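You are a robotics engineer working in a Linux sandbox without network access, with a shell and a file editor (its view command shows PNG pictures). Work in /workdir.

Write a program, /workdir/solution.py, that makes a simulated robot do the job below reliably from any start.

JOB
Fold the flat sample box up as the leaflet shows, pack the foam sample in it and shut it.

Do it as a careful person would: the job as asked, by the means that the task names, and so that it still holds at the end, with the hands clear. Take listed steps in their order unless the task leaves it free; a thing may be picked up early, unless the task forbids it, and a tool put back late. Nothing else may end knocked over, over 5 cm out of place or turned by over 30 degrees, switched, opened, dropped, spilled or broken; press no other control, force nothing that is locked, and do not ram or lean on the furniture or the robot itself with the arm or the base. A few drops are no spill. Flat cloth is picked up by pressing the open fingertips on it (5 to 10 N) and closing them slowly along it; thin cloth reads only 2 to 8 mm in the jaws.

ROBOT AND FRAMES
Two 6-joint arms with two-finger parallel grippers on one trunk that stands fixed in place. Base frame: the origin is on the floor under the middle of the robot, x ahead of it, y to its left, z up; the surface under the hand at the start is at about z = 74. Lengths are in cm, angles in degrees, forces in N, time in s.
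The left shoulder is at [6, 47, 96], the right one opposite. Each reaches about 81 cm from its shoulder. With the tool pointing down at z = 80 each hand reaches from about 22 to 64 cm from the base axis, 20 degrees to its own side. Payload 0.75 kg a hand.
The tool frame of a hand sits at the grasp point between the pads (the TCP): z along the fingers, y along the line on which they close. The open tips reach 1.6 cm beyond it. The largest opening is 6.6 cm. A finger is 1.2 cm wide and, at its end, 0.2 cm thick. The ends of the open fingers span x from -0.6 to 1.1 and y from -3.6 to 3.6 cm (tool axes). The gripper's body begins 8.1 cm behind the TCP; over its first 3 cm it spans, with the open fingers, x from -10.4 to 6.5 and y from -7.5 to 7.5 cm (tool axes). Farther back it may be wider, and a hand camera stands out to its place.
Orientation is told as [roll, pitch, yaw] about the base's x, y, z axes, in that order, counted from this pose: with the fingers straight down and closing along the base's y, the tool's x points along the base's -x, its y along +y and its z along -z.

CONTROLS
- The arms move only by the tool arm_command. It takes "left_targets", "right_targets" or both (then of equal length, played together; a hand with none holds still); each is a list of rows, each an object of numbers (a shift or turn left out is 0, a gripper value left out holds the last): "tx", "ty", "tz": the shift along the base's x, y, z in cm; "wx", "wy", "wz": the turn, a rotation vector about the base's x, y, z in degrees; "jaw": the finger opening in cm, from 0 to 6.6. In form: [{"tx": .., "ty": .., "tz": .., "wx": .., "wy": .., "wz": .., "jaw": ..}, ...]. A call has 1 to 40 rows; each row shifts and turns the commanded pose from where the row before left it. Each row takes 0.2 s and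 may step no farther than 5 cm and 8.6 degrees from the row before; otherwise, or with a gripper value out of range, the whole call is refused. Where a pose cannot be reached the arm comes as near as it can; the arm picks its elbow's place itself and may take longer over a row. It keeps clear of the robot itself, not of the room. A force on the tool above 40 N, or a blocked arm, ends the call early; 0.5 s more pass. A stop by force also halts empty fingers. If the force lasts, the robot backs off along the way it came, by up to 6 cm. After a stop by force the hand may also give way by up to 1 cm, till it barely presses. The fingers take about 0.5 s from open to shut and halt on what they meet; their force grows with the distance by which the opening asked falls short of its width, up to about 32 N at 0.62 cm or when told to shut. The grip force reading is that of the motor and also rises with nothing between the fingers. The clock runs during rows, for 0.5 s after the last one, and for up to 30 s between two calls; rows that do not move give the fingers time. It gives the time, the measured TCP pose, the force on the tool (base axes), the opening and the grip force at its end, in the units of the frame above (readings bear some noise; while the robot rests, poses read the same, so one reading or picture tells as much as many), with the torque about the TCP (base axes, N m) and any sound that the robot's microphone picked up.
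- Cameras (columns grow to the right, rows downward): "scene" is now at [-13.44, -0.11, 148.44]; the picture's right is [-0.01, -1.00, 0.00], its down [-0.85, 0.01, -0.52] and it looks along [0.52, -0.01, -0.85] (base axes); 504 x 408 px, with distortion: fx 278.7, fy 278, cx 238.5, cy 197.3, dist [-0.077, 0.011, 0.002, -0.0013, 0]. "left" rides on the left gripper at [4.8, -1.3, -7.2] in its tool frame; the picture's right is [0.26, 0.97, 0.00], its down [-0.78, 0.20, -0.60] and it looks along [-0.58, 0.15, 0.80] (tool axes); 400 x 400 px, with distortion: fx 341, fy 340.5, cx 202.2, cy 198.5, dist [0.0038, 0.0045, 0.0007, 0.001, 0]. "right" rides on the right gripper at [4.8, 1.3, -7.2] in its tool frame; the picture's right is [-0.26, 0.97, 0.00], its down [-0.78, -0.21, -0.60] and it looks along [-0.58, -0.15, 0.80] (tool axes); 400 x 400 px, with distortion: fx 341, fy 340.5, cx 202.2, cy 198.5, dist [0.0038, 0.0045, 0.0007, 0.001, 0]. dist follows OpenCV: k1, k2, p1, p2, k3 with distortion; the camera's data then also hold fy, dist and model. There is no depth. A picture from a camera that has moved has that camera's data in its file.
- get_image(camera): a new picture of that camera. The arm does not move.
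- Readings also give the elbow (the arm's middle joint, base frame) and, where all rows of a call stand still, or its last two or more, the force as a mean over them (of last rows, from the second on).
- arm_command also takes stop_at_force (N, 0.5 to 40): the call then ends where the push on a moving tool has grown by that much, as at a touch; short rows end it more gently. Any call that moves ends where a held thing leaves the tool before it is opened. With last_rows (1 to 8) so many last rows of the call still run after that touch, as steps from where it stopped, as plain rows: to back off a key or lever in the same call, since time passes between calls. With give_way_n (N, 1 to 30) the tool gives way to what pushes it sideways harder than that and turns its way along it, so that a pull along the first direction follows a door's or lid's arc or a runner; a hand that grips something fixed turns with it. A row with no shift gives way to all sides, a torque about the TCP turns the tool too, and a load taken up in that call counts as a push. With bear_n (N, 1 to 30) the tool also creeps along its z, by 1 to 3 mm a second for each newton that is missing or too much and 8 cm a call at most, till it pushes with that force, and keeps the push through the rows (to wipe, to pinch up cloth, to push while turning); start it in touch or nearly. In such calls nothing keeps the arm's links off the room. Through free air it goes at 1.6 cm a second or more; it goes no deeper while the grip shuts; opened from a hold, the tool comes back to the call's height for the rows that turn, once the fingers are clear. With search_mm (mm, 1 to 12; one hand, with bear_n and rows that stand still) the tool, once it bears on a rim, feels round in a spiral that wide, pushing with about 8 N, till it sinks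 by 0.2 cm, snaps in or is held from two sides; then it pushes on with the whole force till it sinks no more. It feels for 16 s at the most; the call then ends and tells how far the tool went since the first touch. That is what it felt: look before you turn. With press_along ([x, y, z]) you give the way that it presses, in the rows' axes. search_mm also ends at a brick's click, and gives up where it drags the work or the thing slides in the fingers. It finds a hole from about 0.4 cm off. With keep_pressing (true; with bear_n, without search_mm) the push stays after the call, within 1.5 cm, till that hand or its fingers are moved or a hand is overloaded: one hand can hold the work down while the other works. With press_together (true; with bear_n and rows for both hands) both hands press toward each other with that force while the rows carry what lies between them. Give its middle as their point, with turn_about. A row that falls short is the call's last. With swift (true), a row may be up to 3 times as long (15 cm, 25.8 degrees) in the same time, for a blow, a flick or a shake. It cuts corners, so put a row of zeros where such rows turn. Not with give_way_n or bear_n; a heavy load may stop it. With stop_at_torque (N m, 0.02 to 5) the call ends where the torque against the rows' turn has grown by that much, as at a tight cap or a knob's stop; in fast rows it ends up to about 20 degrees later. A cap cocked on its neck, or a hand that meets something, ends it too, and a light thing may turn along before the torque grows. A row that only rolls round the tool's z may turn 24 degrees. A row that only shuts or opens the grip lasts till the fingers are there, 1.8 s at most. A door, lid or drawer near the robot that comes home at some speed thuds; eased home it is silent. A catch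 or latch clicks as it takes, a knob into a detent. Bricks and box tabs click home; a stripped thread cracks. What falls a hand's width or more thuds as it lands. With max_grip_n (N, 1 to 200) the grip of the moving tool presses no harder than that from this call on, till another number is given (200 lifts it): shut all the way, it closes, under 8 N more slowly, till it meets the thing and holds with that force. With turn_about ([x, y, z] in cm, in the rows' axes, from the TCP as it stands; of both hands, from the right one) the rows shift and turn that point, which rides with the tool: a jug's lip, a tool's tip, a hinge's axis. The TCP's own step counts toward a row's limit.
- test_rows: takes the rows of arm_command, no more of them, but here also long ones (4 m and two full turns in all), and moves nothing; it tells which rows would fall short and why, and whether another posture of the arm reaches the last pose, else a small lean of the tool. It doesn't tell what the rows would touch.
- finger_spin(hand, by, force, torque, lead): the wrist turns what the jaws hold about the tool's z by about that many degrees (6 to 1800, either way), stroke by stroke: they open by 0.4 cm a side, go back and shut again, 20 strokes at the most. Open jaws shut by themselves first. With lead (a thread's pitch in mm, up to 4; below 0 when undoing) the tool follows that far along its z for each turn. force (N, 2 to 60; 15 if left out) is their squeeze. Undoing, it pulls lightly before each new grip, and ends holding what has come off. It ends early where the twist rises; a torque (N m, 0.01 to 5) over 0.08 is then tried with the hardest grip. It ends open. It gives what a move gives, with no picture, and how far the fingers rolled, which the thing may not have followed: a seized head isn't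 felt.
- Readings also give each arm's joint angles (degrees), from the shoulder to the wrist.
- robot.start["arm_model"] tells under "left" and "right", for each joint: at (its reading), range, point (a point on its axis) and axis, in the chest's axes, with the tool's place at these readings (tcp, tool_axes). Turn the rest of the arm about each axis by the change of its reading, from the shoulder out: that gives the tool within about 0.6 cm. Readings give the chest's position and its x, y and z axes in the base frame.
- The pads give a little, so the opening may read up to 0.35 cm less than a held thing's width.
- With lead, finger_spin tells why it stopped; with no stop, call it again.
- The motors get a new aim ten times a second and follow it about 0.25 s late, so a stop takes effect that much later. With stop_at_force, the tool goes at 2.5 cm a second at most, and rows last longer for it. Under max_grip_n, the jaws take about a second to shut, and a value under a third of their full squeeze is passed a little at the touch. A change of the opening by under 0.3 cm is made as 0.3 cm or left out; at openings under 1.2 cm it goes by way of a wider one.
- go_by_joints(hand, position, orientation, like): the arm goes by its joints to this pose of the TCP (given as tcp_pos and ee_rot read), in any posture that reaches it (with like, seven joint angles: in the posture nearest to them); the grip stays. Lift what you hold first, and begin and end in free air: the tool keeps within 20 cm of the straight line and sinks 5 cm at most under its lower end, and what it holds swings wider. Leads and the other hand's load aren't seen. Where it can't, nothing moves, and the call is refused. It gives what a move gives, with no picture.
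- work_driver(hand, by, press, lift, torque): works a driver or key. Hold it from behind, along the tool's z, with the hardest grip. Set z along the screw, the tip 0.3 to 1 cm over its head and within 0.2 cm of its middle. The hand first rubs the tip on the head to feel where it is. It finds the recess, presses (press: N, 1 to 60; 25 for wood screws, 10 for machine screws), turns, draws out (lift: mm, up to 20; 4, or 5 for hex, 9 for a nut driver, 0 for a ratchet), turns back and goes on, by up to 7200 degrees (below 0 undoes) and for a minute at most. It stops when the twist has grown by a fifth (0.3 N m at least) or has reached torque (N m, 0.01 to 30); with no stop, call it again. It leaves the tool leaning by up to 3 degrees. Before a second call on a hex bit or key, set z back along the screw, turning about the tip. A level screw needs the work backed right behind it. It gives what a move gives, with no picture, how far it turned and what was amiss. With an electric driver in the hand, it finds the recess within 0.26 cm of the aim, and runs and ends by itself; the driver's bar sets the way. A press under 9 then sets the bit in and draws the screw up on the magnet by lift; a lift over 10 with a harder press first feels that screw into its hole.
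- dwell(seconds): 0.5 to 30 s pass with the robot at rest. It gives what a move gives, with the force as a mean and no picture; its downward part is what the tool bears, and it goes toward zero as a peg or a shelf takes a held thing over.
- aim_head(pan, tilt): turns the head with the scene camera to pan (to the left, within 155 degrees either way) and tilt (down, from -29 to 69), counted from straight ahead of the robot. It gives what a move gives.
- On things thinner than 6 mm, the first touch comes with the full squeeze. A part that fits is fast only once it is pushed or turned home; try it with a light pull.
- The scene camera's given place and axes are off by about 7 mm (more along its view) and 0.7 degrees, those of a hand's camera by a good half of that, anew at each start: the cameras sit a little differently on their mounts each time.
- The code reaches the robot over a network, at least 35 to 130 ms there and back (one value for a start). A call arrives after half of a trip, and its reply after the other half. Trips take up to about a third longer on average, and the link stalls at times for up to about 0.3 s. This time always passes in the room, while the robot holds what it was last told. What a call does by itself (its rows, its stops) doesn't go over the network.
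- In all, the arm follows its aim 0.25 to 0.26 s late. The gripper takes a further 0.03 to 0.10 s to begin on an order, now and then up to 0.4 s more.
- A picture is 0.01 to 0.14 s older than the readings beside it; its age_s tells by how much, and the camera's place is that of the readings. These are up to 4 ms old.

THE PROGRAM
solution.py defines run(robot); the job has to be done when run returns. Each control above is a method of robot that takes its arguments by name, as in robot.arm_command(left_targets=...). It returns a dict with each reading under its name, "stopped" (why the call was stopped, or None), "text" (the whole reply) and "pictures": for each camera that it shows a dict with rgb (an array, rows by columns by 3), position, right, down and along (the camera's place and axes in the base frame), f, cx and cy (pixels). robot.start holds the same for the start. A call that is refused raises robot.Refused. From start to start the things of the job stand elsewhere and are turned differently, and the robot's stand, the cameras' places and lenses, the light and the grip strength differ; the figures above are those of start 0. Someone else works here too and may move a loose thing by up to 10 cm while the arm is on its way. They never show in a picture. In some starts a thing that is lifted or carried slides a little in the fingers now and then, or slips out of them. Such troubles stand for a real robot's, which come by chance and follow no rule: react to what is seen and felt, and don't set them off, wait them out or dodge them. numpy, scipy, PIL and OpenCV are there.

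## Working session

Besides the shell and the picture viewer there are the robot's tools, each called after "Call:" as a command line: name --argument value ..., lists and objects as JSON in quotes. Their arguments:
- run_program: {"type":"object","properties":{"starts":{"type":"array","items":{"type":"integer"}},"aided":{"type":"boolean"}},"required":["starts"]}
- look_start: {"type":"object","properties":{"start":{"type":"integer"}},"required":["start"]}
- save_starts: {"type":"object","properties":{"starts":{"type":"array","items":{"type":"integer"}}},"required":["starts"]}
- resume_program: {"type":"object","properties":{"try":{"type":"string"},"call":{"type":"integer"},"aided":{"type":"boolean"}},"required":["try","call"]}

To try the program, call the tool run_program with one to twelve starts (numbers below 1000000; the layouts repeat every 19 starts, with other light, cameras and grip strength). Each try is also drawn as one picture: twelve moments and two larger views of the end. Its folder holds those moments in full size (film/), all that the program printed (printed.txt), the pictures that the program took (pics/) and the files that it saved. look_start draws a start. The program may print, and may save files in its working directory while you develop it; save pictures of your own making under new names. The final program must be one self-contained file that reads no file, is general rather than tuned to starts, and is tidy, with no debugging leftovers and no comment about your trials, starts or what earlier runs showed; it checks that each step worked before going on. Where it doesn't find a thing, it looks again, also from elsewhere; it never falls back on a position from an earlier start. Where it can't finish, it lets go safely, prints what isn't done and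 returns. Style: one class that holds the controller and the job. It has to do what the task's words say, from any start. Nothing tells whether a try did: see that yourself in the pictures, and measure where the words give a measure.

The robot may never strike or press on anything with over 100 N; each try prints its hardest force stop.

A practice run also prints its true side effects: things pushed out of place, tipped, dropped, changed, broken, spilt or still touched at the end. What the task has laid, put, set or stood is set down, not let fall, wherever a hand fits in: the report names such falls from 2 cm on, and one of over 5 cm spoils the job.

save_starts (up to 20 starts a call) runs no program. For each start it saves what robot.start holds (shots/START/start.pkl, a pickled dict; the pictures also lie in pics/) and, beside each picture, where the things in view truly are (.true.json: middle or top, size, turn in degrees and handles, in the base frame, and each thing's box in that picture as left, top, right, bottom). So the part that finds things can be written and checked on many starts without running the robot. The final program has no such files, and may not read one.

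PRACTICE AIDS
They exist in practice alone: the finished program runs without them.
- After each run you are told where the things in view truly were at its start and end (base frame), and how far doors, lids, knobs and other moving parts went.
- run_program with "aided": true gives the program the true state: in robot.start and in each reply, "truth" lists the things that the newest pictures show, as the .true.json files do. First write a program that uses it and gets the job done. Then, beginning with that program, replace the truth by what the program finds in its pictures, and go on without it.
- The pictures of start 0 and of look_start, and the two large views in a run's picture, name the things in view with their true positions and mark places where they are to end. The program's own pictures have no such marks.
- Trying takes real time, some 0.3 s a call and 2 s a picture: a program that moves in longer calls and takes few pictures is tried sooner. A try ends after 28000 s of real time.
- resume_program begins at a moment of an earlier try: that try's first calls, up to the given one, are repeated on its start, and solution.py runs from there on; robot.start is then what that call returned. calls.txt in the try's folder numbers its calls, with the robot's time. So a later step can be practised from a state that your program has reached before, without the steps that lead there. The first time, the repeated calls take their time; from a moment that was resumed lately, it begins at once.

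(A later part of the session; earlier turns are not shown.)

```bash
cd /workdir; cat src/c_eye.py
```

```text
    # ------------------------------------------------------------------ the card's shape

    def cut_edges(self):
        """Samples along the outlines of all panels, with their outward directions."""
        points, normals, owners = [], [], []
        self.sides = np.zeros((len(NAMES), 7, 3))
        for k, name in enumerate(NAMES):
            outline = np.array(PANELS[name][3], float)
            for i, (a, b) in enumerate(zip(outline, np.roll(outline, -1, 0))):
                length, out = np.linalg.norm(b - a), unit([b[1] - a[1], a[0] - b[0]])
                self.sides[k, i] = *out, -out @ a
                for f in np.linspace(0.3, length - 0.3, int(length / 0.55)) / length:
                    p = a + f * (b - a)
                    if not (p[1] < -19.8 and 3.2 < abs(p[0]) < 7.4):    # the tabs
                        points.append((*p, CARD / 2))
                        normals.append((*out, 0))
                        owners.append(k)
        self.samples, self.normals, self.owners = np.array(points), np.array(normals), np.array(owners)

    @staticmethod
    def panel_poses(box, fold):
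        """For each panel, the pose that takes it from the flat card to where it is."""
        poses = {}
        for name, (parent, at, way, _) in PANELS.items():
            if parent is None:
                poses[name] = box
                continue
            crease = np.array([*at, CARD / 2])
            T = pose(turn=fold[name] * np.array([way[1], -way[0], 0]))
            T[:3, 3] = crease - T[:3, :3] @ crease
            poses[name] = poses[parent] @ T
        return poses

    def edge_points(self, box, fold):
        """The samples in the room, their outward directions and their panels' normals."""
        T = np.array(list(self.panel_poses(box, fold).values()))[self.owners]
        return (np.einsum('nij,nj->ni', T[:, :3, :3], self.samples) + T[:, :3, 3],
                np.einsum('nij,nj->ni', T[:, :3, :3], self.normals), T[:, :3, 2])

    def hits(self, box, fold, eye, points):
        """For the rays from the eye through these points: at how many times that distance each panel is met."""
        back = inverse(np.array(list(self.panel_poses(box, fold).values())))
        origin = back[:, :3, :3] @ eye + back[:, :3, 3]
        ray = (points - eye) @ np.swapaxes(back[:, :3, :3], 1, 2)
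        far = (CARD / 2 - origin[:, None, 2]) / np.where(ray[..., 2] == 0, 1e-9, ray[..., 2])
        met = origin[:, None] + far[..., None] * ray
        met[..., 2] = 1
        within = (met @ np.swapaxes(self.sides, 1, 2)).max(-1) <= 0
        return np.where(within & (far > 0), far, np.inf).T

    # ------------------------------------------------------------------ cameras

    def snap(self, camera):
        view = dict(self.robot.get_image(camera=camera)['pictures'][camera], name=camera)
        if camera in HANDS:
            view['q'], view['jaw'] = self.q[camera].copy(), self.reading[f'{camera}_opening']
        return self.develop(view)

    @staticmethod
    def hand_camera(h, mount):
        """A hand camera's pose in its tool's frame."""
        s = SIGN[h]
        T = pose((4.81, -1.29 * s, -7.17))
        T[:3, :3] = Rotation.from_matrix(np.transpose([(0.2558 * s, 0.9667, 0), (-0.776, 0.2053 * s, -0.5964),
                                                       (-0.5765, 0.1528 * s, 0.8027)])).as_matrix()
        return T @ pose(mount[3:], mount[:3])

    def camera(self, view, mount=None, offset=None):
        """The true pose of the camera that took this view."""
        name = view['name']
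        mount = self.mount[name] if mount is None else mount
        if name in HANDS:
            q = view['q'] + (self.offset[name] if offset is None else offset)
            return self.fk(name, q) @ self.hand_camera(name, mount)
        axes = np.transpose([view['right'], view['down'], view['along']])
        return pose(view['position'], turn_of(axes)) @ pose(mount[3:], mount[:3])

    @staticmethod
    def project(view, eye, points):
        """Pixels of these points; those far outside the lens's field come out as nan."""
        p = (np.asarray(points, float) - eye[:3, 3]) @ eye[:3, :3]
        depth = np.where(p[..., 2] > 0.6 * np.hypot(p[..., 0], p[..., 1]), p[..., 2], np.nan)
        x, y = p[..., 0] / depth, p[..., 1] / depth
        k1, k2, p1, p2, k3 = view['dist']
        r = x * x + y * y
        return np.stack([view['f'] * (x * k + 2 * p1 * x * y + p2 * (r + 2 * x * x)) + view['cx'],
                         view['fy'] * (y * k + p1 * (r + 2 * y * y) + 2 * p2 * x * y) + view['cy']], -1)

    @staticmethod
    def sample(image, pixels):
        """The image's values at these pixels (a grid of them); nan outside it."""
        pixels = np.nan_to_num(pixels, nan=-9).astype(np.float32)
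        return cv2.remap(image, pixels[..., 0], pixels[..., 1], cv2.INTER_LINEAR, borderValue=(np.nan,) * 3)

    def palette(self, name, rgb):
        """The colours in which this camera shows the card, the table and grey things, by all its pictures so far."""
        smooth = cv2.blur(rgb, (5, 5))[::2, ::2].reshape(-1, 3)
        counts = np.histogram2d(*np.log(smooth[:, ::2] / smooth[:, 1:2]).T, 121, [(-0.605, 0.605)] * 2)[0]
        counts = self.hues[name] = self.hues.get(name, 0) + cv2.GaussianBlur(counts, (0, 0), 2)
        best = (-np.inf,)
        for saturation in np.arange(0.55, 1.3, 0.1):
            cells = np.round(100 * saturation * np.log(COLOURS[:, ::2])).astype(int) + 60
            fit = sum(np.log(counts[i - 15:i + 16, j - 15:j + 16] + 3) for i, j in cells)
            if fit.max() > best[0]:
                best = fit.max(), cells + np.unravel_index(fit.argmax(), fit.shape) - 15
        grid, colours = np.indices(counts.shape).reshape(2, -1).T, []
        for cell in best[1]:
            weights = (counts.ravel() + 1) * np.exp(-((grid - cell) ** 2).sum(1) / 32)
            red, blue = (weights @ grid / weights.sum() - 60) / 100
            colours.append(np.exp([red, 0, blue]))
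        return np.array(colours)

    def develop(self, view):
        """Adds to a view the images that the searches work on."""
        rgb = cv2.GaussianBlur(view['rgb'].astype(np.float32), (0, 0), 0.6) + 1
        colours = self.palette(view['name'], rgb)
        parts = np.float32(rgb @ inverse(colours))
        card, table, grey = np.clip((parts + (0, 0, 6)) / (rgb[..., 1:2] + 6), 0, 1).transpose(2, 0, 1)
        light = rgb[..., 1] / np.percentile(rgb[..., 1], 70)
        kind = card - table * np.clip((light - 0.27) / 0.1, 0, 1)
        redness = (parts[..., 0] - parts[..., 1]) / np.percentile(rgb[..., 1], 70)
        view.update(cues=np.float32(np.dstack([kind, redness, light])), grey=np.float32(grey), blue=rgb[..., 2])
        return view

    def plan_view(self, view, image, height=0.0):
        """The image laid on a level plane: rows are x from 0, columns y from -70, two to the cm."""
        return np.nan_to_num(self.sample(image, self.project(view, self.camera(view), PLAN + (0, 0, height))))

    @staticmethod
    def match(plan, areas, yaws):
        """Where a pattern of (weight, outline, border) lies best on a plan view: its score and its pose."""
        size = int(2 * max(np.linalg.norm(outline, axis=1).max() + border for _, outline, border in areas)) + 2
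        plan, best = np.pad(np.float32(plan), size), (-np.inf,)
        for yaw in yaws:
            pattern = np.zeros((2 * size + 1,) * 2, np.float32)
            for weight, outline, border in areas:
                corners = [np.int32(16 * (size + 2 * np.array(outline) @ spin(2, yaw)[:2, :2].T))[:, ::-1]]
                cv2.fillPoly(pattern, corners, weight, shift=4)
                if border:
                    cv2.polylines(pattern, corners, True, weight, int(4 * border), shift=4)
            _, score, _, (column, row) = cv2.minMaxLoc(cv2.matchTemplate(plan, pattern, cv2.TM_CCORR))
            best = max(best, (score / np.abs(pattern).sum(), *PLAN[row, column, :2], yaw))
        return best[0], level(best[1:])

    # ------------------------------------------------------------------ finding things

    def find_table(self, view):
        """The pose of the table's middle and that of the middle of the leaflet's foot."""
        kind, grey = self.plan_view(view, view['cues'][..., 0]), self.plan_view(view, view['grey'])
        eye = self.camera(view)[:3, 3]
        shown = PLAN[..., 0] > eye[0] + (PLATFORM[0] - eye[0]) * (eye[2] - TABLE) / (eye[2] - PLATFORM[1])
        top = (np.abs(kind) > 0.5) & (grey < 0.5)
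        bright = self.plan_view(view, view['cues'][..., 2]) > 0.65
        _, table = self.match(shown * np.where(top, 1, -0.5 * bright), [(1, rectangle(*TABLE_TOP), 0)], np.arange(-70, 71, 1.5))
        foot = [(1, rectangle(3, LEAFLET[0] + 6) - (1, 0), 0), (-1, rectangle(2, LEAFLET[0]) + (1, 0), 0)]
        within = (np.abs(carry(inverse(table), PLAN)[..., :2]) < np.subtract(TABLE_TOP, 6) / 2).all(-1)
        score, leaflet = self.match(top - 1.0 * (bright & within & (grey > 0.5)), foot,
                                    turn_of(table)[2] + np.arange(-30, 31))
        return table, leaflet if score > 0.55 else None

    def find_box(self, view):
        """The pose of the box, with its folds as they were last known, in a scene view; or None."""
        guess = level((35, 10, 0)) if self.box is None else self.box
        eye, outlines = self.camera(view)[:3, 3], []
        for name, T in self.panel_poses(guess, self.fold).items():
            ray = carry(T, np.c_[PANELS[name][3], np.zeros(len(PANELS[name][3]))]) - eye
            outlines.append(carry(inverse(guess), eye + ray * (TABLE - eye[2]) / ray[:, 2:])[:, :2])
        yaws = np.arange(0, 360, 3) if self.box is None else turn_of(guess)[2] + np.arange(-48, 49, 3)
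        score, box = self.match(self.plan_view(view, view['cues'][..., 0]),
                                [(-1, o, 2.5) for o in outlines] + [(1, o, 0) for o in outlines], yaws)
        return box if score > 0.33 else None

    def find_foam(self, view):
        """The rough pose of the foam in a scene view, or None."""
        kind = self.plan_view(view, view['cues'][..., 0], 2.5)
        blue = self.plan_view(view, view['blue'], 2.5)
        white = (np.abs(kind) < 0.5) & (blue > 1.35 * np.median(blue[kind < -0.6]))
        white &= self.on_table(PLAN) > 1
        outline = rectangle(*FOAM[:2])
        plan = 2.0 * white - 1
        if self.leaflet is not None:
            ahead, aside, _ = carry(inverse(self.leaflet), PLAN).transpose(2, 0, 1)
            plan[(ahead > -2) & (np.abs(aside) < LEAFLET[0] / 2 + 2)] = 0
        score, foam = self.match(plan, [(-1, outline, 2), (1, outline, 0)], np.arange(0, 180, 6))
        return self.fit_foam(view, foam) if score > 0.55 else None

    def fit_foam(self, view, foam):
        """The foam's pose near this one: its upper faces are white and nothing beyond its outline is."""
        eye = self.camera(view)
        length, width, height, base, ridge = FOAM
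        tops = [np.c_[rectangle(length, width), [base] * 4],
                np.c_[rectangle(length, ridge) + (0, (width - ridge) / 2), [height] * 4]]
        blocks = [np.r_[top, top * (1, 1, 0)] for top in tops]
        tops[0][:, 1] = np.minimum(tops[0][:, 1], width / 2 - 2 * ridge)
        around = self.project(view, eye, carry(foam, blocks[0] * (1.5, 2, 1.5)))
        around = np.clip(around[np.isfinite(around).all(1)], 0, view['rgb'].shape[1::-1])
        if len(around) < 4 or np.ptp(around, axis=0).min() < 10:
            return None
        corner, step = around.min(0), np.ptp(around, axis=0).max() / 150
        blue = self.sample(view['blue'], corner + step * np.dstack(np.meshgrid(*[np.arange(150)] * 2)))
        white = np.clip((blue / np.nanpercentile(blue, 95) - 0.66) / 0.2, 0, 1)
        covered = np.isnan(blue) | (blue < 0.25 * np.nanpercentile(blue, 95))
        white, dark = np.where(covered, 0.3, [white, 1 - white])

        def mask(T, solids):
            image = np.zeros((150, 150), np.uint8)
            for solid in solids:
                pixels = np.nan_to_num(self.project(view, eye, carry(T, solid)) - corner) / step
                cv2.fillConvexPoly(image, cv2.convexHull(np.int32(16 * pixels)), 255, cv2.LINE_AA, 4)
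            return image / 255

        def score(x):
            T = foam @ pose((*x[:2], 0), (0, 0, x[2]))
            return -(dark * mask(T, tops) + white * (1 - mask(T, blocks))).sum() / (1 + mask(T, blocks).sum())

        _, x = max((climb(score, (0, 0, yaw), (0.8, 0.8, 6), 5) for yaw in (0, 180)), key=lambda fit: fit[0])
        found = foam @ pose((*x[:2], 0), (0, 0, x[2]))
        shown = mask(found, tops)
        return found if (white * shown).sum() > 0.55 * shown.sum() > 300 and np.abs(x[:2]).max() < 2.5 else None

    def on_table(self, points):
        """How far these points lie within the table's edges."""
        return (np.divide(TABLE_TOP, 2) - np.abs(carry(inverse(self.table), points)[..., :2])).min(-1)

    # ------------------------------------------------------------------ following the folds

    def profiles(self, view, eye, box, fold, offsets):
        """Looks across each edge sample that should show in this view, at these offsets from it.

        Gives the samples' numbers, the pixels looked at, and for each of these how much it looks like that edge:
        below zero where the wrong things lie on its two sides, zero where an arm covers it.
        """
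        points, outward, normals = self.edge_points(box, fold)
        ray = points - eye[:3, 3]
        distance = np.linalg.norm(ray, axis=1, keepdims=True)
        across = unit(np.cross(ray, np.cross(normals, outward)))
        across *= np.sign((across * outward).sum(1, keepdims=True) + 1e-9)
        gap = across * np.maximum(1.3 * distance / view['f'], 0.2)
        met = self.hits(box, fold, eye[:3, 3], np.r_[points - gap, points + gap]).reshape(2, len(points), -1)
        first, depth = met.argmin(2), met.min(2)
        faces = np.array([T[:3, 2] for T in self.panel_poses(box, fold).values()])[first]
        upward = -faces[..., 2] * np.sign((faces * ray).sum(-1))
        rim, contrast = np.isinf(depth[1]), upward[0] - upward[1]
        backed = self.table is None or self.on_table(points + ray * (TABLE - points[:, 2:]) / ray[:, 2:]) > 1.5
        shown = np.flatnonzero((first[0] == self.owners) & np.isfinite(depth[0]) & np.where(rim, backed, np.abs(contrast) > 0.35))
        if not len(shown):
            return shown, np.zeros((0, len(offsets), 2)), np.zeros((0, len(offsets)))
        line = points[shown, None] + across[shown, None] * np.array(offsets)[:, None]
        pixels = [self.project(view, eye, line + s * gap[shown, None]) for s in (-1, 1)]
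        (kind, red, light), (kind_out, red_out, light_out) = (np.moveaxis(self.sample(view['cues'], p), -1, 0) for p in pixels)
        rim, brighter = rim[shown, None], np.sign(contrast[shown, None])
        kinds = np.minimum(kind, np.where(rim, -kind_out, kind_out))
        step = np.where(rim, (red - red_out) / 1.2, brighter * (light - light_out) / 0.3 - 0.2)
        return shown, np.mean(pixels, 0), np.nan_to_num(np.where(kinds > 0.1, step, np.minimum(kinds, 0)))

    def agreement(self, views, box, fold, slack):
        """For each edge sample in these views, how well it is borne out within the slack: from -1 to 1."""
        return np.concatenate([np.clip(2 * self.profiles(view, self.camera(view), box, fold, (-slack, 0, slack))[2].max(1),
                                       -1, 1) for view in views])

    def refine(self, views, free, reach, expected):
        """Moves the box and its free folds so that their edges meet those found within reach in the views."""
        offsets, matches = np.linspace(-reach, reach, 21), []
        for view in views:
            eye = self.camera(view)
            shown, pixels, likeness = self.profiles(view, eye, self.box, self.fold, offsets)
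            peak = likeness.max(1, keepdims=True)
            near = np.abs(offsets - offsets[likeness.argmax(1), None]) < 0.5
            weights = near * np.maximum(likeness - 0.7 * peak, 0) + 1e-9
            found = (peak[:, 0] > 0.35) & (weights[:, [0, -1]].max(1) < 0.2 * peak[:, 0]) & np.isfinite(pixels).all((1, 2))
            targets = (weights[..., None] * pixels).sum(1) / weights.sum(1, keepdims=True)
            span = pixels[:, -1] - pixels[:, 0]
            scale = 2 * reach * span / (span * span).sum(1, keepdims=True)
            matches.append((view, eye, shown[found], targets[found], scale[found]))
        count = 3 + len(free)
        start = np.r_[place_of(self.box), [self.fold[name] for name in free], np.zeros(6 * len(views))]
        centre = np.r_[start[:3], expected, start[count:]]
        spread = np.r_[2, 2, 8, [12] * len(free), *[([0.4] * 3 + [0.15] * 3) if v['name'] in HANDS else [0.01] * 6 for v in views]]

        def errors(x):
            points = self.edge_points(level(x[:3]), {**self.fold, **dict(zip(free, x[3:]))})[0]
            out = [(x - centre) / spread]
            for (view, eye, shown, targets, scale), slip in zip(matches, x[count:].reshape(-1, 6)):
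                e = ((self.project(view, eye @ pose(slip[3:], slip[:3]), points[shown]) - targets) * scale).sum(1)
                out.append(np.nan_to_num(4 * e / (1 + (4 * e / reach) ** 2) ** 0.35))
            return np.concatenate(out)

        fit = least_squares(errors, start, x_scale=spread, max_nfev=5, diff_step=None)
        self.box = level(fit.x[:3])
        self.fold.update(zip(free, fit.x[3:]))

    def track(self, views, free):
        """Fits the box's pose and the free folds (name: range) to these views; tells whether they bear it out."""
        expected = [self.fold[name] for name in free]
        found = self.find_box(views[0]) if views[0]['name'] == 'scene' else None
        if found is not None and (self.agreement(views[:1], found, self.fold, 0.7).sum()
                                  > self.agreement(views[:1], self.box, self.fold, 0.7).sum() + 15):
            self.box = found
        self.refine(views[:1], {}, 1.3, [])
        for (name, (low, high)), usual in zip(free.items(), expected):
            self.fold[name] = max([usual, *np.arange(low, high + 1, 4)], key=lambda a: self.agreement(
                views, self.box, {**self.fold, name: a}, 0.15).sum() - 4 * np.tanh(abs(a - usual) / 20))
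        for reach in (1.3, 0.7):
            self.refine(views, free, reach, expected)
        marks = self.agreement(views[:1], self.box, self.fold, 0.4)
        return (marks > 0.5).sum(), (marks < -0.5).sum()

    # ------------------------------------------------------------------ the flat card as a target

    def outline_edges(self, view, eye, points, outward, reach):
        """Where the card meets the table within reach (pixels) of these points, along the outline's normals."""
        at = self.project(view, eye, points)
        along = unit(self.project(view, eye, points + 0.01 * np.cross([0, 0, 1], outward)) - at)
        normal = along[:, ::-1] * [-1, 1]
        steps = np.arange(-reach - 3, reach + 3.01, 0.5)
        red = self.sample(view['cues'][..., 1], at[:, None] + steps[:, None] * normal[:, None])
        drop = np.where((red[:, :-12] > 0.3) & (red[:, 12:] < -0.25), red[:, 4:-8] - red[:, 8:-4], -1)
        first = np.nan_to_num(drop, nan=-1).argmax(1)
        ramp = np.take_along_axis(red, first[:, None] + np.arange(13), 1)
        with np.errstate(all='ignore'):
            share = np.clip((ramp - ramp[:, -1:]) / (ramp[:, :1] - ramp[:, -1:]), 0, 1)
        edge = steps[first] + (share.sum(1) - 0.5) / 2
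        found = (drop[np.arange(len(first)), first] > 0.2) & np.isfinite(edge)
        return points[found], (at + edge[:, None] * normal)[found], normal[found]

    def flat_outline(self):
        """The samples on the outline of the flat card as a whole, on its upper face."""
        flat = dict.fromkeys(NAMES, 0.0)
        beyond = self.hits(np.eye(4), flat, np.array([0, 0, 99.0]), self.samples + 0.4 * self.normals)
        free = np.isinf(beyond).all(1)
        return self.samples[free] + [0, 0, CARD / 2], self.normals[free]

    def sight_flat(self, view, reaches):
        """The camera's pose in the flat card's frame and a matrix that weighs errors in it, or None."""
        guess = inverse(self.box) @ self.camera(view)
        outline = self.flat_outline()
        x, prior = np.zeros(6), np.diag(1 / np.array([3.5, 3.5, 3.5, 1, 1, 1]) ** 2)
        for reach in reaches:
            points, pixels, normals = self.outline_edges(view, guess @ pose(x[3:], x[:3]), *outline, reach)
            if len(points) < 20:
                return None

            def errors(x):
                return ((self.project(view, guess @ pose(x[3:], x[:3]), points) - pixels) * normals).sum(1)

            for i in range(3):
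                e = errors(x)
                J = np.transpose([(errors(x + 0.001 * d) - e) / 0.001 for d in np.eye(6)])
                weight = 0.25 / (e ** 2 + max(reach / 4 / (1 + i), 0.4) ** 2)
                known = J.T @ (J * weight[:, None])
                x -= np.linalg.solve(known + prior, J.T @ (weight * e) + prior @ x)
        if np.mean(np.abs(e) < 1) < 0.8:
            return None
        spread = inverse(known + 1e-4 * np.eye(6)) + np.diag([0.12] * 3 + [0.06] * 3) ** 2
        return guess @ pose(x[3:], x[:3]), np.linalg.cholesky(inverse(spread)).T

    # ------------------------------------------------------------------ calibration

    @staticmethod
    def finger_outline():
        """Points on the outline of the open fingers as their camera sees them, in tool axes."""
        points = [(x, 3.3, 1.6) for x in np.linspace(-0.04, 0.63, 5)]
        points += [(-0.184 - 0.35 * d, 3.3 + 0.091 * d, 1.6 - d) for d in np.linspace(0.3, 3, 7)]
        points += [(0.776 + 0.222 * d, 3.497 + 0.373 * d, 1.6 - d) for d in np.linspace(0.3, 1.7, 5)]
        return np.r_[points, np.multiply(points, [1, -1, 1])]

    def finger_distances(self, h):
        """For each pixel, its distance from the outline of what stayed dark in all of this hand's views."""
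        light = cv2.GaussianBlur(self.backdrop[h], (0, 0), 0.8)
        dark = cv2.morphologyEx((light < 0.45 * np.median(light[:200])).astype(np.uint8), cv2.MORPH_OPEN, np.ones((3, 3)))
        _, labels, stats, _ = cv2.connectedComponentsWithStats(dark)
        dark = (stats[:, 4] > 4000)[labels] & (labels > 0)
        return np.where(dark, 0.5 - distance_transform_edt(dark), distance_transform_edt(~dark) - 0.5)

    def add_sighting(self, view, place):
        """Uses a view of the flat card, lying at its place of this number, for the calibration."""
        name = view['name']
        if name in HANDS and view['jaw'] > OPEN - 0.05:
            self.backdrop[name] = np.maximum(self.backdrop.get(name, 0), view['rgb'].max(2))
        sighting = self.sight_flat(view, (40, 25, 15, 8, 4, 3, 3) if name in HANDS else (8, 4, 3, 2))
        if sighting is not None:
            self.sightings.append((view, place, *sighting))
        return sighting is not None

    def calibrate(self):
        """Fits the cameras' mounts, the joints' offsets and the card's places to all sightings."""
        places = sorted({s[1] for s in self.sightings})
        views = {s[0]['name']: s[0] for s in self.sightings}
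        fingers = {h: self.finger_distances(h) for h in self.backdrop if h in views}
        outline = self.finger_outline()
        joints, hand, head = [1.2, 1.2, 1.2, 3, 3, 3], [0.25] * 3 + [0.33] * 3, [0.6] * 3 + [0.6, 0.6, 1]

        def unpack(x):
            cards = {p: pose((*c[:2], TABLE), (0, 0, c[2])) for p, c in zip(places, x[30:].reshape(-1, 3))}
            return dict(zip(HANDS + ('scene',), x[12:30].reshape(3, 6))), dict(zip(HANDS, x[:12].reshape(2, 6))), cards

        def errors(x):
            mounts, offsets, cards = unpack(x)
            out = [x[:30] / np.r_[joints, joints, hand, hand, head]]
            for view, place, seen, weight in self.sightings:
                D = inverse(cards[place] @ seen) @ self.camera(view, mounts[view['name']], offsets.get(view['name']))
                e = weight @ np.r_[np.degrees(cv2.Rodrigues(D[:3, :3])[0][:, 0]), D[:3, 3]]
                out.append(e / (1 + e @ e / 25) ** 0.25)
            for h, distances in fingers.items():
                pixels = self.project(views[h], self.hand_camera(h, mounts[h]), outline)
                e = map_coordinates(distances, np.nan_to_num(pixels).T[::-1], order=1, mode='nearest')
                out.append(0.3 * e / (1 + e * e) ** 0.25)
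            return np.concatenate(out)

        cards = {place: self.camera(view) @ inverse(seen) for view, place, seen, _ in self.sightings[::-1]}
        x = np.concatenate([*self.offset.values(), *self.mount.values(),
                            *[(*cards[p][:2, 3], turn_of(cards[p])[2]) for p in places]])
        fit = least_squares(errors, x, max_nfev=12, ftol=1e-3)
        self.mount, offsets, cards = unpack(fit.x)
        for h in HANDS:
            self.goal[h] = self.goal[h] + offsets[h] - self.offset[h]
        self.offset, self.box = offsets, cards[places[-1]]
        return fit

    def lookouts(self, h):
        """Joint angles from which this hand has a good view of the flat card's outline."""
        rng, found = np.random.default_rng(0), []
        outline = carry(self.box, self.flat_outline()[0])
        outline = outline[outline[:, 0] > PLATFORM[0] + 3]
        view = dict(f=1, fy=1, cx=0, cy=0, dist=np.zeros(5))
        for _ in range(1500):
            at = carry(self.box, rng.uniform((-14, -28, 8), (14, 22, 20)))
            lean = rng.uniform(-25, 25, 2) - (15 * SIGN[h], 0)
            q = self.ik(h, pose(at, (*lean, 0)) @ pose(turn=(0, 0, rng.uniform(-180, 180))) @ pose(turn=(0, 180, 0)))
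            if self.leeway(h, q) < 10:
                continue
            u, v = self.project(view, self.fk(h, q) @ self.hand_camera(h, self.mount[h]), outline).T
            seen = outline[(np.maximum(np.abs(u), np.abs(v)) < 0.55) & ((v < -0.3) | (np.abs(u) < 0.2)), :2]
            if len(seen) > 50 and np.linalg.eigvalsh(np.cov(seen.T))[0] > 8 and self.room(h, q, transit=True) > 4:
                found.append(q)
        return np.array(found)

    def survey(self, h, place, count):
        """Looks at the flat card with this hand from poses that differ as much as may be."""
        choices = self.lookouts(h)
        if not len(choices):
            return
        weights = np.array([1.5, 1.5, 1, 1, 1, 0.35])
        taken = [s[0]['q'] for s in self.sightings if s[0]['name'] == h]
        picks = []
        for _ in range(count):
            if taken + picks:
                apart = np.linalg.norm((choices[:, None] - np.array(taken + picks)) * weights, axis=-1).min(1)
            else:
                apart = self.fk(h, choices)[:, 2, 3]
            picks.append(choices[apart.argmax()])
        while picks:
            q = picks.pop(int(np.argmin(np.linalg.norm(np.array(picks) - self.goal[h], axis=1))))
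            self.travel(h, q, OPEN)
            if self.add_sighting(self.snap(h), place):
                self.calibrate()
```

```bash
cd /workdir; cat dev/harness.py dev/y2.py dev/an.py mk.sh o.sh t.sh dev/ed.py
```

```text
import pickle, time, traceback
np.set_printoptions(precision=1,suppress=True,linewidth=200)
STEPS=['get_ready','raise_sides','fold_ears','fold_front','prepare_lid','pack_foam','shut_lid']
STOP=None; TRIES=2
class Halt(Exception): pass
def short(k): return ''.join(w[0] for w in k.split()) if ' ' in k else k
class Tap:
    def __init__(s,r,own): s.r=r; s.own=own; s.start=r.start; s.Refused=r.Refused
    def __getattr__(s,n):
        def f(**k):
            o=getattr(s.r,n)(**k); s.own.got(o,n); return o
        return f
class Dev(BoxPacker):
    def __init__(s,robot):
        s.n=0; s.T={}; s.log=[]; s.out=open('out.txt','w'); s.clock=0; s.txt=open('texts.txt','w'); s.fresh=set(); s.stage=0; s.tries={}; s.trace=[]
        s.got(robot.start,'start'); s.n=0
        super().__init__(Tap(robot,s))
        if RESUME:
            s.__dict__.update(pickle.load(open(RESUME,'rb'))); s.tries={}
    def got(s,o,n):
        print(s.n+1,n,o.get('text','').split('truth')[0][:1500],file=s.txt,flush=True)
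        s.n+=1; s.clock=o.get('clock',s.clock)
        for t in o.get('truth',[]): s.T[t['name'].replace('flat sample box ','')]=t
        s.fresh={t['name'].replace('flat sample box ','') for t in o.get('truth',[])}
        if o.get('stopped'): s.p(f' #{s.n} STOPPED',o['stopped'][:150])
        for l in re.findall('heard: (.*)',o.get('text','')): s.p(f' #{s.n} heard',l)
    def p(s,*a): print(*a,file=s.out,flush=True)
    def note(s,reading,moved=None,went=0):
        super().note(reading,moved,went)
        if moved and s.box is not None:
            import inspect
            s.trace.append(s.line_for('<'.join([f.function+':'+str(f.lineno) for f in inspect.stack(0)[1:9] if f.function not in('play','move','go','f','run','main')][:2]),moved))
    def snap(s,c):
        v=super().snap(c)
        s.log.append(dict(view={k:x for k,x in v.items() if k not in('cues','grey','blue')},n=s.n,eye=s.camera(v),truth=(s.true_box(),s.true_fold(),s.true_foam()) if s.T else None,box=s.box,fold=dict(s.fold),foam=s.foam,fresh=s.fresh,mount=s.mount[c].copy(),q=dict(s.q),offset=dict(s.offset)))
        return v
    def mark(s,name):
        d={k:v for k,v in s.__dict__.items() if k not in('robot','out','log','txt','trace')}
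        d['sightings']=[({k:x for k,x in v.items() if k not in('cues','grey','blue','rgb')},*r) for v,*r in s.sightings]
        pickle.dump(d,open(f'ck_{name}.pkl','wb')); s.p(f'== {name} call {s.n} t={s.clock:.0f} cpu={time.process_time():.0f}')
    TN={'front':'front wall','top':'wall top','inner':'inner wall','back':'back wall','lid':'lid','flap':'lid flap'}
    for e,f in (('far','right'),('near','left')):
        TN.update({f'{e} side':f'{f} side',f'{e} front ear':f'{f} front ear',f'{e} back ear':f'{f} back ear',f'{e} wing':f'{f} lid wing'})
    def true_fold(s): return {n:float(s.T[s.TN[n]]['now']) if n in s.TN and s.TN[n] in s.T else 0.0 for n in NAMES}
    def true_foam(s):
        f=s.T.get('foam sample'); return f and level((*f['centre'][:2],f['yaw']))
    def true_box(s):
        ref={'front wall':(0,-9.05),'back wall':(0,8.85),'left side':(-9.62,-.115),'right side':(9.62,-.115)}
        k=[n for n in ref if n in s.T and n in s.fresh]
        if len(k)<2: return None
        A=np.array([ref[n] for n in k])@[1,1j]; P=np.array([s.T[n]['pivot'][:2] for n in k])@[1,1j]
        z=((P-P.mean())*np.conj(A-A.mean())).sum(); z/=abs(z); c=P.mean()-z*A.mean()
        return pose((c.real,c.imag,TABLE),(0,0,np.degrees(np.angle(z))))
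    def line_for(s,tag,*hands):
        b=s.true_box(); t=s.T.get('flat sample box',{})
        return ' '.join(map(str,[f'#{s.n} {tag}',*[f"{h[0]}:{carry(inverse(s.box)@s.tool(h),TIP)} miss{s.miss(h)} j{s.reading[h+'_opening']}" for h in hands],
            '' if b is None else place_of(b),*(['tilt',t.get('tilt')] if t.get('tilt') else []),
            ' '.join(f"{short(k)}={v:.0f}" for k,v in s.true_fold().items() if abs(v)>.7)]))
    def brief(s,tag,*hands): s.p(s.line_for(tag,*hands))
    def track(s,views,free):
        r=super().track(views,free); l=s.log[-len(views)]; tr=l['truth']; l['fit']=(s.box,dict(s.fold)); l['free']=free
        s.p(f' #{s.n} look {r[0]}/{r[1]}',place_of(s.box),*([f'err{place_of(s.box)-place_of(tr[0])}'] if tr and tr[0] is not None else []),
            *[f'{short(k)}={s.fold[k]:.0f}'+(f'({tr[1][k]:.0f})' if tr else '') for k in NAMES if k in free or tr and abs(tr[1][k]-s.fold[k])>8])
        return r
    def take_stock(s,*a,**k):
        super().take_stock(*a,**k); t=s.true_foam()
        if s.foam is None or t is not None and np.linalg.norm((s.foam-t)[:2,3])>1: s.p('  foam',None if s.foam is None else place_of(s.foam),'true',None if t is None else place_of(t))
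    def calibrate(s):
        f=super().calibrate(); s.cal=f.cost; return f
    def let_go(s):
        s.p('  LET GO',*traceback.format_exc().strip().split('\n')[-1:]); super().let_go()
    def arrange(s,*a,**k):
        t=time.process_time(); r=super().arrange(*a,**k); s.p(' arranged',r,f'{time.process_time()-t:.0f}s'); return r
    def drag(s,place,*a,**k): s.p(' drag to',place); return super().drag(place,*a,**k)
    def carry_foam(s,targets,*a,**k):
        s.p(' carry foam',place_of(s.foam)); super().carry_foam(targets,*a,**k); s.p('  to',s.foam is not None and place_of(s.foam))
def wrap(i,name):
    def f(s):
        if i<s.stage: return
        if name==STOP: s.mark(name); raise Halt
        s.stage=i; k=s.tries[name]=s.tries.get(name,0)+1
        if k>TRIES: s.mark(name+str(k)); raise Halt
        s.mark(name+('' if k==1 else str(k))); getattr(BoxPacker,name)(s)
        if i==0: s.p(' sightings',[sum(x[0]['name']==h for x in s.sightings) for h in HANDS],f'cost {s.cal:.0f}',*s.offset.values(),'table',place_of(s.table),'leaflet',s.leaflet is not None and place_of(s.leaflet))
        s.stage=i+1
    setattr(Dev,name,f)
for i,name in enumerate(STEPS): wrap(i,name)
def main(d): d.run()
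def run(robot):
    d=Dev(robot)
    try: main(d)
    except Halt: pass
    except Exception: d.p(traceback.format_exc()); print('EXC')
    finally:
        pickle.dump(d.log,open('log.pkl','wb')); open('trace.txt','w').write('\n'.join(d.trace)); d.p('end',d.n,d.clock,f'cpu={time.process_time():.0f}')
        if d.T: d.brief('final')
import json
def main(d):
    d.get_ready(); d.take_stock()
    rng=np.random.default_rng(int(abs(d.box[0,3])*1000)); res=[]
    for name,h in (('near side','left'),('inner','right'),('near side','right')):
        L=WIDTH[name]; o=OTHER[h]
        if name=='inner': opts={(0,2):[(o,d.holding_way(o,(0,2)),[d.prying_way(name,0)[::2]])]}
        else: opts={(SIGN[h]*a,s):[(o,d.holding_way(o,(0,-SIGN[h]*s)),[d.prying_way(name,SIGN[h]*a)[::2]])] for a in (4.5,0) for s in (5,12)}
        try:
            d.take_stock(); key=d.arrange(opts); t=opts[key]; along=key[0]
            d.hold(*t[0],push=2.2); d.approach(h,t[0][2][0]); d.look({},h); G=d.box@inverse(d.true_box())
        except Stuck: d.let_go(); continue
        for k in range(22):
            d.box=G@d.true_box(); F=d.crease(name,along+rng.uniform(-1,1))
            c=dict(tilt=rng.choice([5,9]),bite=rng.choice([.4,.8]),press=rng.choice([.15,.5]),step=rng.choice([.35,1.2]),pre=rng.choice([.1,.3,.6]),yaw=rng.choice([0,22]))
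            def W(u,z): 
                T,j=d.chisel(0,0,c['tilt']); return (F@pose((u,0,z),(0,0,c['yaw']))@T,j)
            if d.scope(h,[W(L+.6,0)])<1: c['yaw']=-c['yaw']
            if d.scope(h,[W(L+.6,0)])<1: c['yaw']=0; c['tilt']=5
            def at(): 
                T=inverse(d.box@F)@d.tool(h); s=-1 if d.flip[h] else 1
                return carry(T,TIP+(0,s*3.3,0))[::2]+(0,.08)
            def ang(): f=d.true_fold(); return f[name]+(name=='inner')*(f['top']+2*f['front'])
            try:
                if ang()>.3: d.go(h,[W(L+.6,1.5),W(L-1,1.5),W(L-1,-.3)]); d.go(h,[W(L-1,1),W(L+.6,1),W(L+.6,.4)])
                else: d.go(h,[W(L+.6,1),W(L+.6,.4)])
                a0=ang(); d.pressing[h]=c['press']
                d.go(h,[W(L+.6,-.08),W(L-c['bite'],-.08)],.5)
                p1=at(); f1=d.reading[h+'_force']; u=min(p1[0],L+.15)-c['pre']; d.pressing[h]=0
                d.go(h,[W(u,p1[1]-.08-.1)])
                p2=at(); f2=d.reading[h+'_force']; a2=ang()
                d.go(h,[W(u-.05,p1[1]-.08+.8)],c['step']); p3=at(); a3=ang(); del d.pressing[h]
            except Stuck as e:
                d.let_go(); res.append(dict(c,name=name,h=h,stuck=1)); d.look(); d.hold(*t[0],push=2.2); d.approach(h,t[0][2][0]); continue
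            res.append(dict(c,name=name,h=h,flip=d.flip[h],a0=a0,p1=list(p1),p2=list(p2),p3=list(p3),a2=a2,a3=a3,f1=f1,f2=f2,shift=list(place_of(inverse(d.box)@G@d.true_box()))))
            json.dump(res,open('res.json','w'),default=float)
        d.go(h,[W(L+.6,1.5),W(L-1,1.5),W(L-1,-.3),W(L-1,1)]+t[0][2][0][:1]); d.lift_off(o); d.go_home(h,o); d.look()
import json,glob,sys,numpy as np
R=[]
for f in sorted(sum([glob.glob(f'/workdir/runs/{a}*/res.json') for a in sys.argv[1:]],[])):
    Q=json.load(open(f)); print(f,sum('stuck' in r for r in Q),'stuck')
    R+=[dict(r,cfg=f.split('/')[-2][9:]+r['name'][:4]+r['h'][0]) for r in Q if not r.get('stuck')]
for r in R: L=5.05 if r['name']=='inner' else 5.16; r['ok']=r['a3']>3.5; r['gap']=r['a0']>.3; r['x1']=round((r['p1'][0]-L)*5)/5; r['yaw']=abs(r['yaw']); r['F1']=int(np.hypot(*r['f1'][:2])//5*5); r['F2']=int(np.hypot(*r['f2'][:2])//4*4); r['kind']=r['name'][:4]+r['h'][0]
print(len(R),np.mean([r['ok'] for r in R]),'gap',[sum(r['ok'] for r in R if r['gap']),sum(r['gap'] for r in R)])
R=[r for r in R if not r['gap']]
def tab(R):
  for k in [k for k in R[0] if k not in('name','h','a0','p1','p2','p3','a2','a3','f1','f2','shift','ok','flip','gap')]:
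    print(k,' | '.join(f"{v}: {sum(r['ok'] for r in R if r[k]==v)}/{sum(r[k]==v for r in R)}" for v in sorted({r[k] for r in R})))
tab(R)
#!/bin/bash
# mk.sh [checkpoint path under runs, without .pkl] [experiment]
cd /workdir
if [ -n "$1" ] && [ "$1" != "-" ]; then R="'$(ls /workdir/runs/$1.pkl)'"; else R=None; fi
(cat src/[a-y]_*.py; echo "RESUME=$R"; cat dev/harness.py; if [ -n "$2" ]; then cat dev/$2.py; fi) > solution.py
python3 -m py_compile solution.py
#!/bin/bash
# o.sh [run glob] [grep -v pattern]
n=${1:-$(ls /workdir/runs | tail -1 | cut -c1-3)}
for r in /workdir/runs/$n*; do echo "--- $r"; cat $r/out.txt | sed 's/  */ /g; s/\[ /[/g; s/ \]/]/g; s/\. / /g; s/\.\]/]/g; s/STOPPED the force on the//' | cut -c1-170 | grep -vE "${2:-^$}"; done; date +%H:%M
#!/bin/bash
# t.sh run from to [sed delete pattern]
awk -F'[# ]' -v a=$2 -v b=$3 '$2>=a && $2<=b' /workdir/runs/$1*/trace.txt | sed 's/  */ /g; s/\[ /[/g; s/ \]/]/g; s/\. / /g; s/\.\]/]/g; s/<[a-z_<>]*:[0-9]*//; s/-0\([] ]\)/0\1/g' | sed -E "s/ (${4:-zzz})=-?[0-9]+//g"
import re
A,B,C,D,E=['/workdir/src/'+n+'.py' for n in ('a_head','b_arm','c_eye','d_hand','e_job')]
def sub(f,a,b,c=1):
    s=open(f).read(); assert s.count(a)>=1,(f,a); open(f,'w').write(s.replace(a,b) if c==0 else s.replace(a,b,c))
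def func(f,name,new):
    s=open(f).read()
    m=re.search(r'\n(    @staticmethod\n)?    def '+name+r'\(.*?(?=\n\n    (def |@|# -----)|\n\n\n|\n?\Z)',s,re.S); assert m,name
    open(f,'w').write(s[:m.start()]+('\n'+new.strip('\n') if new else '')+s[m.end()+(0 if new else 1):])
```

```bash
cd /workdir; python3 dev/an.py 066; ./o.sh 066 'look|heard' | head -60
```

```text
/workdir/runs/066_start13/res.json 1 stuck
/workdir/runs/066_start18/res.json 0 stuck
/workdir/runs/066_start4/res.json 0 stuck
/workdir/runs/066_start9/res.json 0 stuck
197 0.19796954314720813 gap [1, 2]
tilt 5.0: 21/101 | 9.0: 17/94
bite 0.4: 22/90 | 0.8: 16/105
press 0.15: 21/107 | 0.5: 17/88
step 0.35: 15/85 | 1.2: 23/110
pre 0.1: 5/66 | 0.3: 11/52 | 0.6: 22/77
yaw 0.0: 11/90 | 22.0: 27/105
cfg 13inner: 7/22 | 13nearl: 6/21 | 13nearr: 0/22 | 18inner: 4/22 | 18nearr: 0/22 | 4inner: 4/20 | 4nearl: 3/22 | 4nearr: 2/22 | 9inner: 12/22
x1 -1.0: 0/2 | -0.8: 0/6 | -0.6: 0/1 | -0.4: 0/4 | -0.2: 0/11 | 0.0: 9/56 | 0.2: 22/68 | 0.4: 4/31 | 0.6: 2/10 | 0.8: 1/3 | 1.0: 0/3
F1 5: 0/1 | 10: 4/13 | 15: 15/68 | 20: 16/85 | 25: 2/23 | 30: 1/5
F2 0: 0/8 | 4: 7/29 | 8: 7/41 | 12: 15/52 | 16: 9/49 | 20: 0/14 | 24: 0/1 | 28: 0/1
kind inner: 27/86 | nearl: 9/43 | nearr: 2/66
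--- /workdir/runs/066_start13
== get_ready call 0 t=0 cpu=1
 foam [45.1 -15.8 -163.9] true [46 -15.2 17]
 foam [44.8 -16 -164.2] true [46 -15.2 17]
 sightings [7, 7] cost 25 [-1.6 -0 0 5 -0.1 -0.4] [0.8 0.3 -0 -3.1 0.4 -1] table [53 16 0.5] leaflet [60.5 12 -1.5]
 arranged (4.5, 12) 0s
 #110 STOPPED stopped in row 4 (left hand): the force on the tool passed its limit at 40 N (the readings are from after the stop); the commanded pose is now the mea
 LET GO <run_path>.Stuck: a move ended early: stopped in row 4 (left hand): the force on the tool passed its limit at 40 N (the readings are from after the stop); the com
 arranged (0, 2) 0s
 carry foam [45.9 -15.5 -163.5]
 to [55.9 -25.4 -90.4]
 drag to [41.9 8 -6.6]
 arranged (-4.5, 5) 3s
end 436 702.0 cpu=32
#436 final [42.5 8.7 -5.4] 
--- /workdir/runs/066_start18
== get_ready call 0 t=0 cpu=1
 foam [49 -20.2 -80.3] true [50 -20.4 99]
 sightings [7, 7] cost 22 [-0.4 -0.3 0.3 2.4 -0.7 0.3] [1.1 0.2 0.1 -3.8 -0.2 4.4] table [57 10.5 -1] leaflet [65.5 2.5 4]
 carry foam [50 -20.7 -81]
 LET GO <run_path>.Stuck: the foam is not where it was
 arranged (0, 2) 0s
 arranged (-4.5, 5) 0s
end 278 442.1 cpu=28
#278 final [46.7 8.9 2] 
--- /workdir/runs/066_start4
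== get_ready call 0 t=0 cpu=1
 sightings [7, 7] cost 38 [-0.1 -0.3 0.5 1.7 -0.3 0.4] [-1.3 -0.3 0 2.4 3.6 2.3] table [52.5 6 -1] leaflet [60.5 5.5 -4]
 drag to [41.2 10.5 9.5]
 arranged (0, 12) 1s
 arranged (0, 2) 0s
 arranged (-4.5, 5) 0s
end 408 611.8 cpu=29
#408 final [41.6 10.2 11] 
--- /workdir/runs/066_start9
== get_ready call 0 t=0 cpu=1
 foam [38.5 -19.5 44.6] true [39.8 -20 -135]
 foam [38.8 -20.6 44.2] true [39.8 -20 -135]
 sightings [7, 7] cost 20 [-0.9 -0.2 0.2 3 -0.4 3.7] [-0.1 0.2 -0.1 -0.2 0.4 -0.5] table [48.5 11 0.5] leaflet [55 18.5 2.5]
 carry foam [39.8 -20.1 45]
 to [29.1 -34.5 90.8]
 drag to [40 -0.8 1.8]
 #70 STOPPED stopped in row 11 (left hand): the force on the tool passed its limit at 40 N (the readings are from after the stop); the commanded pose is now the me
 LET GO <run_path>.Stuck: a move ended early: stopped in row 11 (left hand): the force on the tool passed its limit at 40 N (the readings are from after the stop); the co
 arranged (0, 2) 0s
 drag to [40 -4.5 3.2]
 #206 STOPPED stopped in row 8 (left hand): the force on the tool passed its limit at 40 N (the readings are from after the stop); the commanded pose is now the mea
 LET GO <run_path>.Stuck: a move ended early: stopped in row 8 (left hand): the force on the tool passed its limit at 40 N (the readings are from after the stop); the com
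end 208 362.2 cpu=28
#208 final [40 1.6 4.2] 
01:14
```

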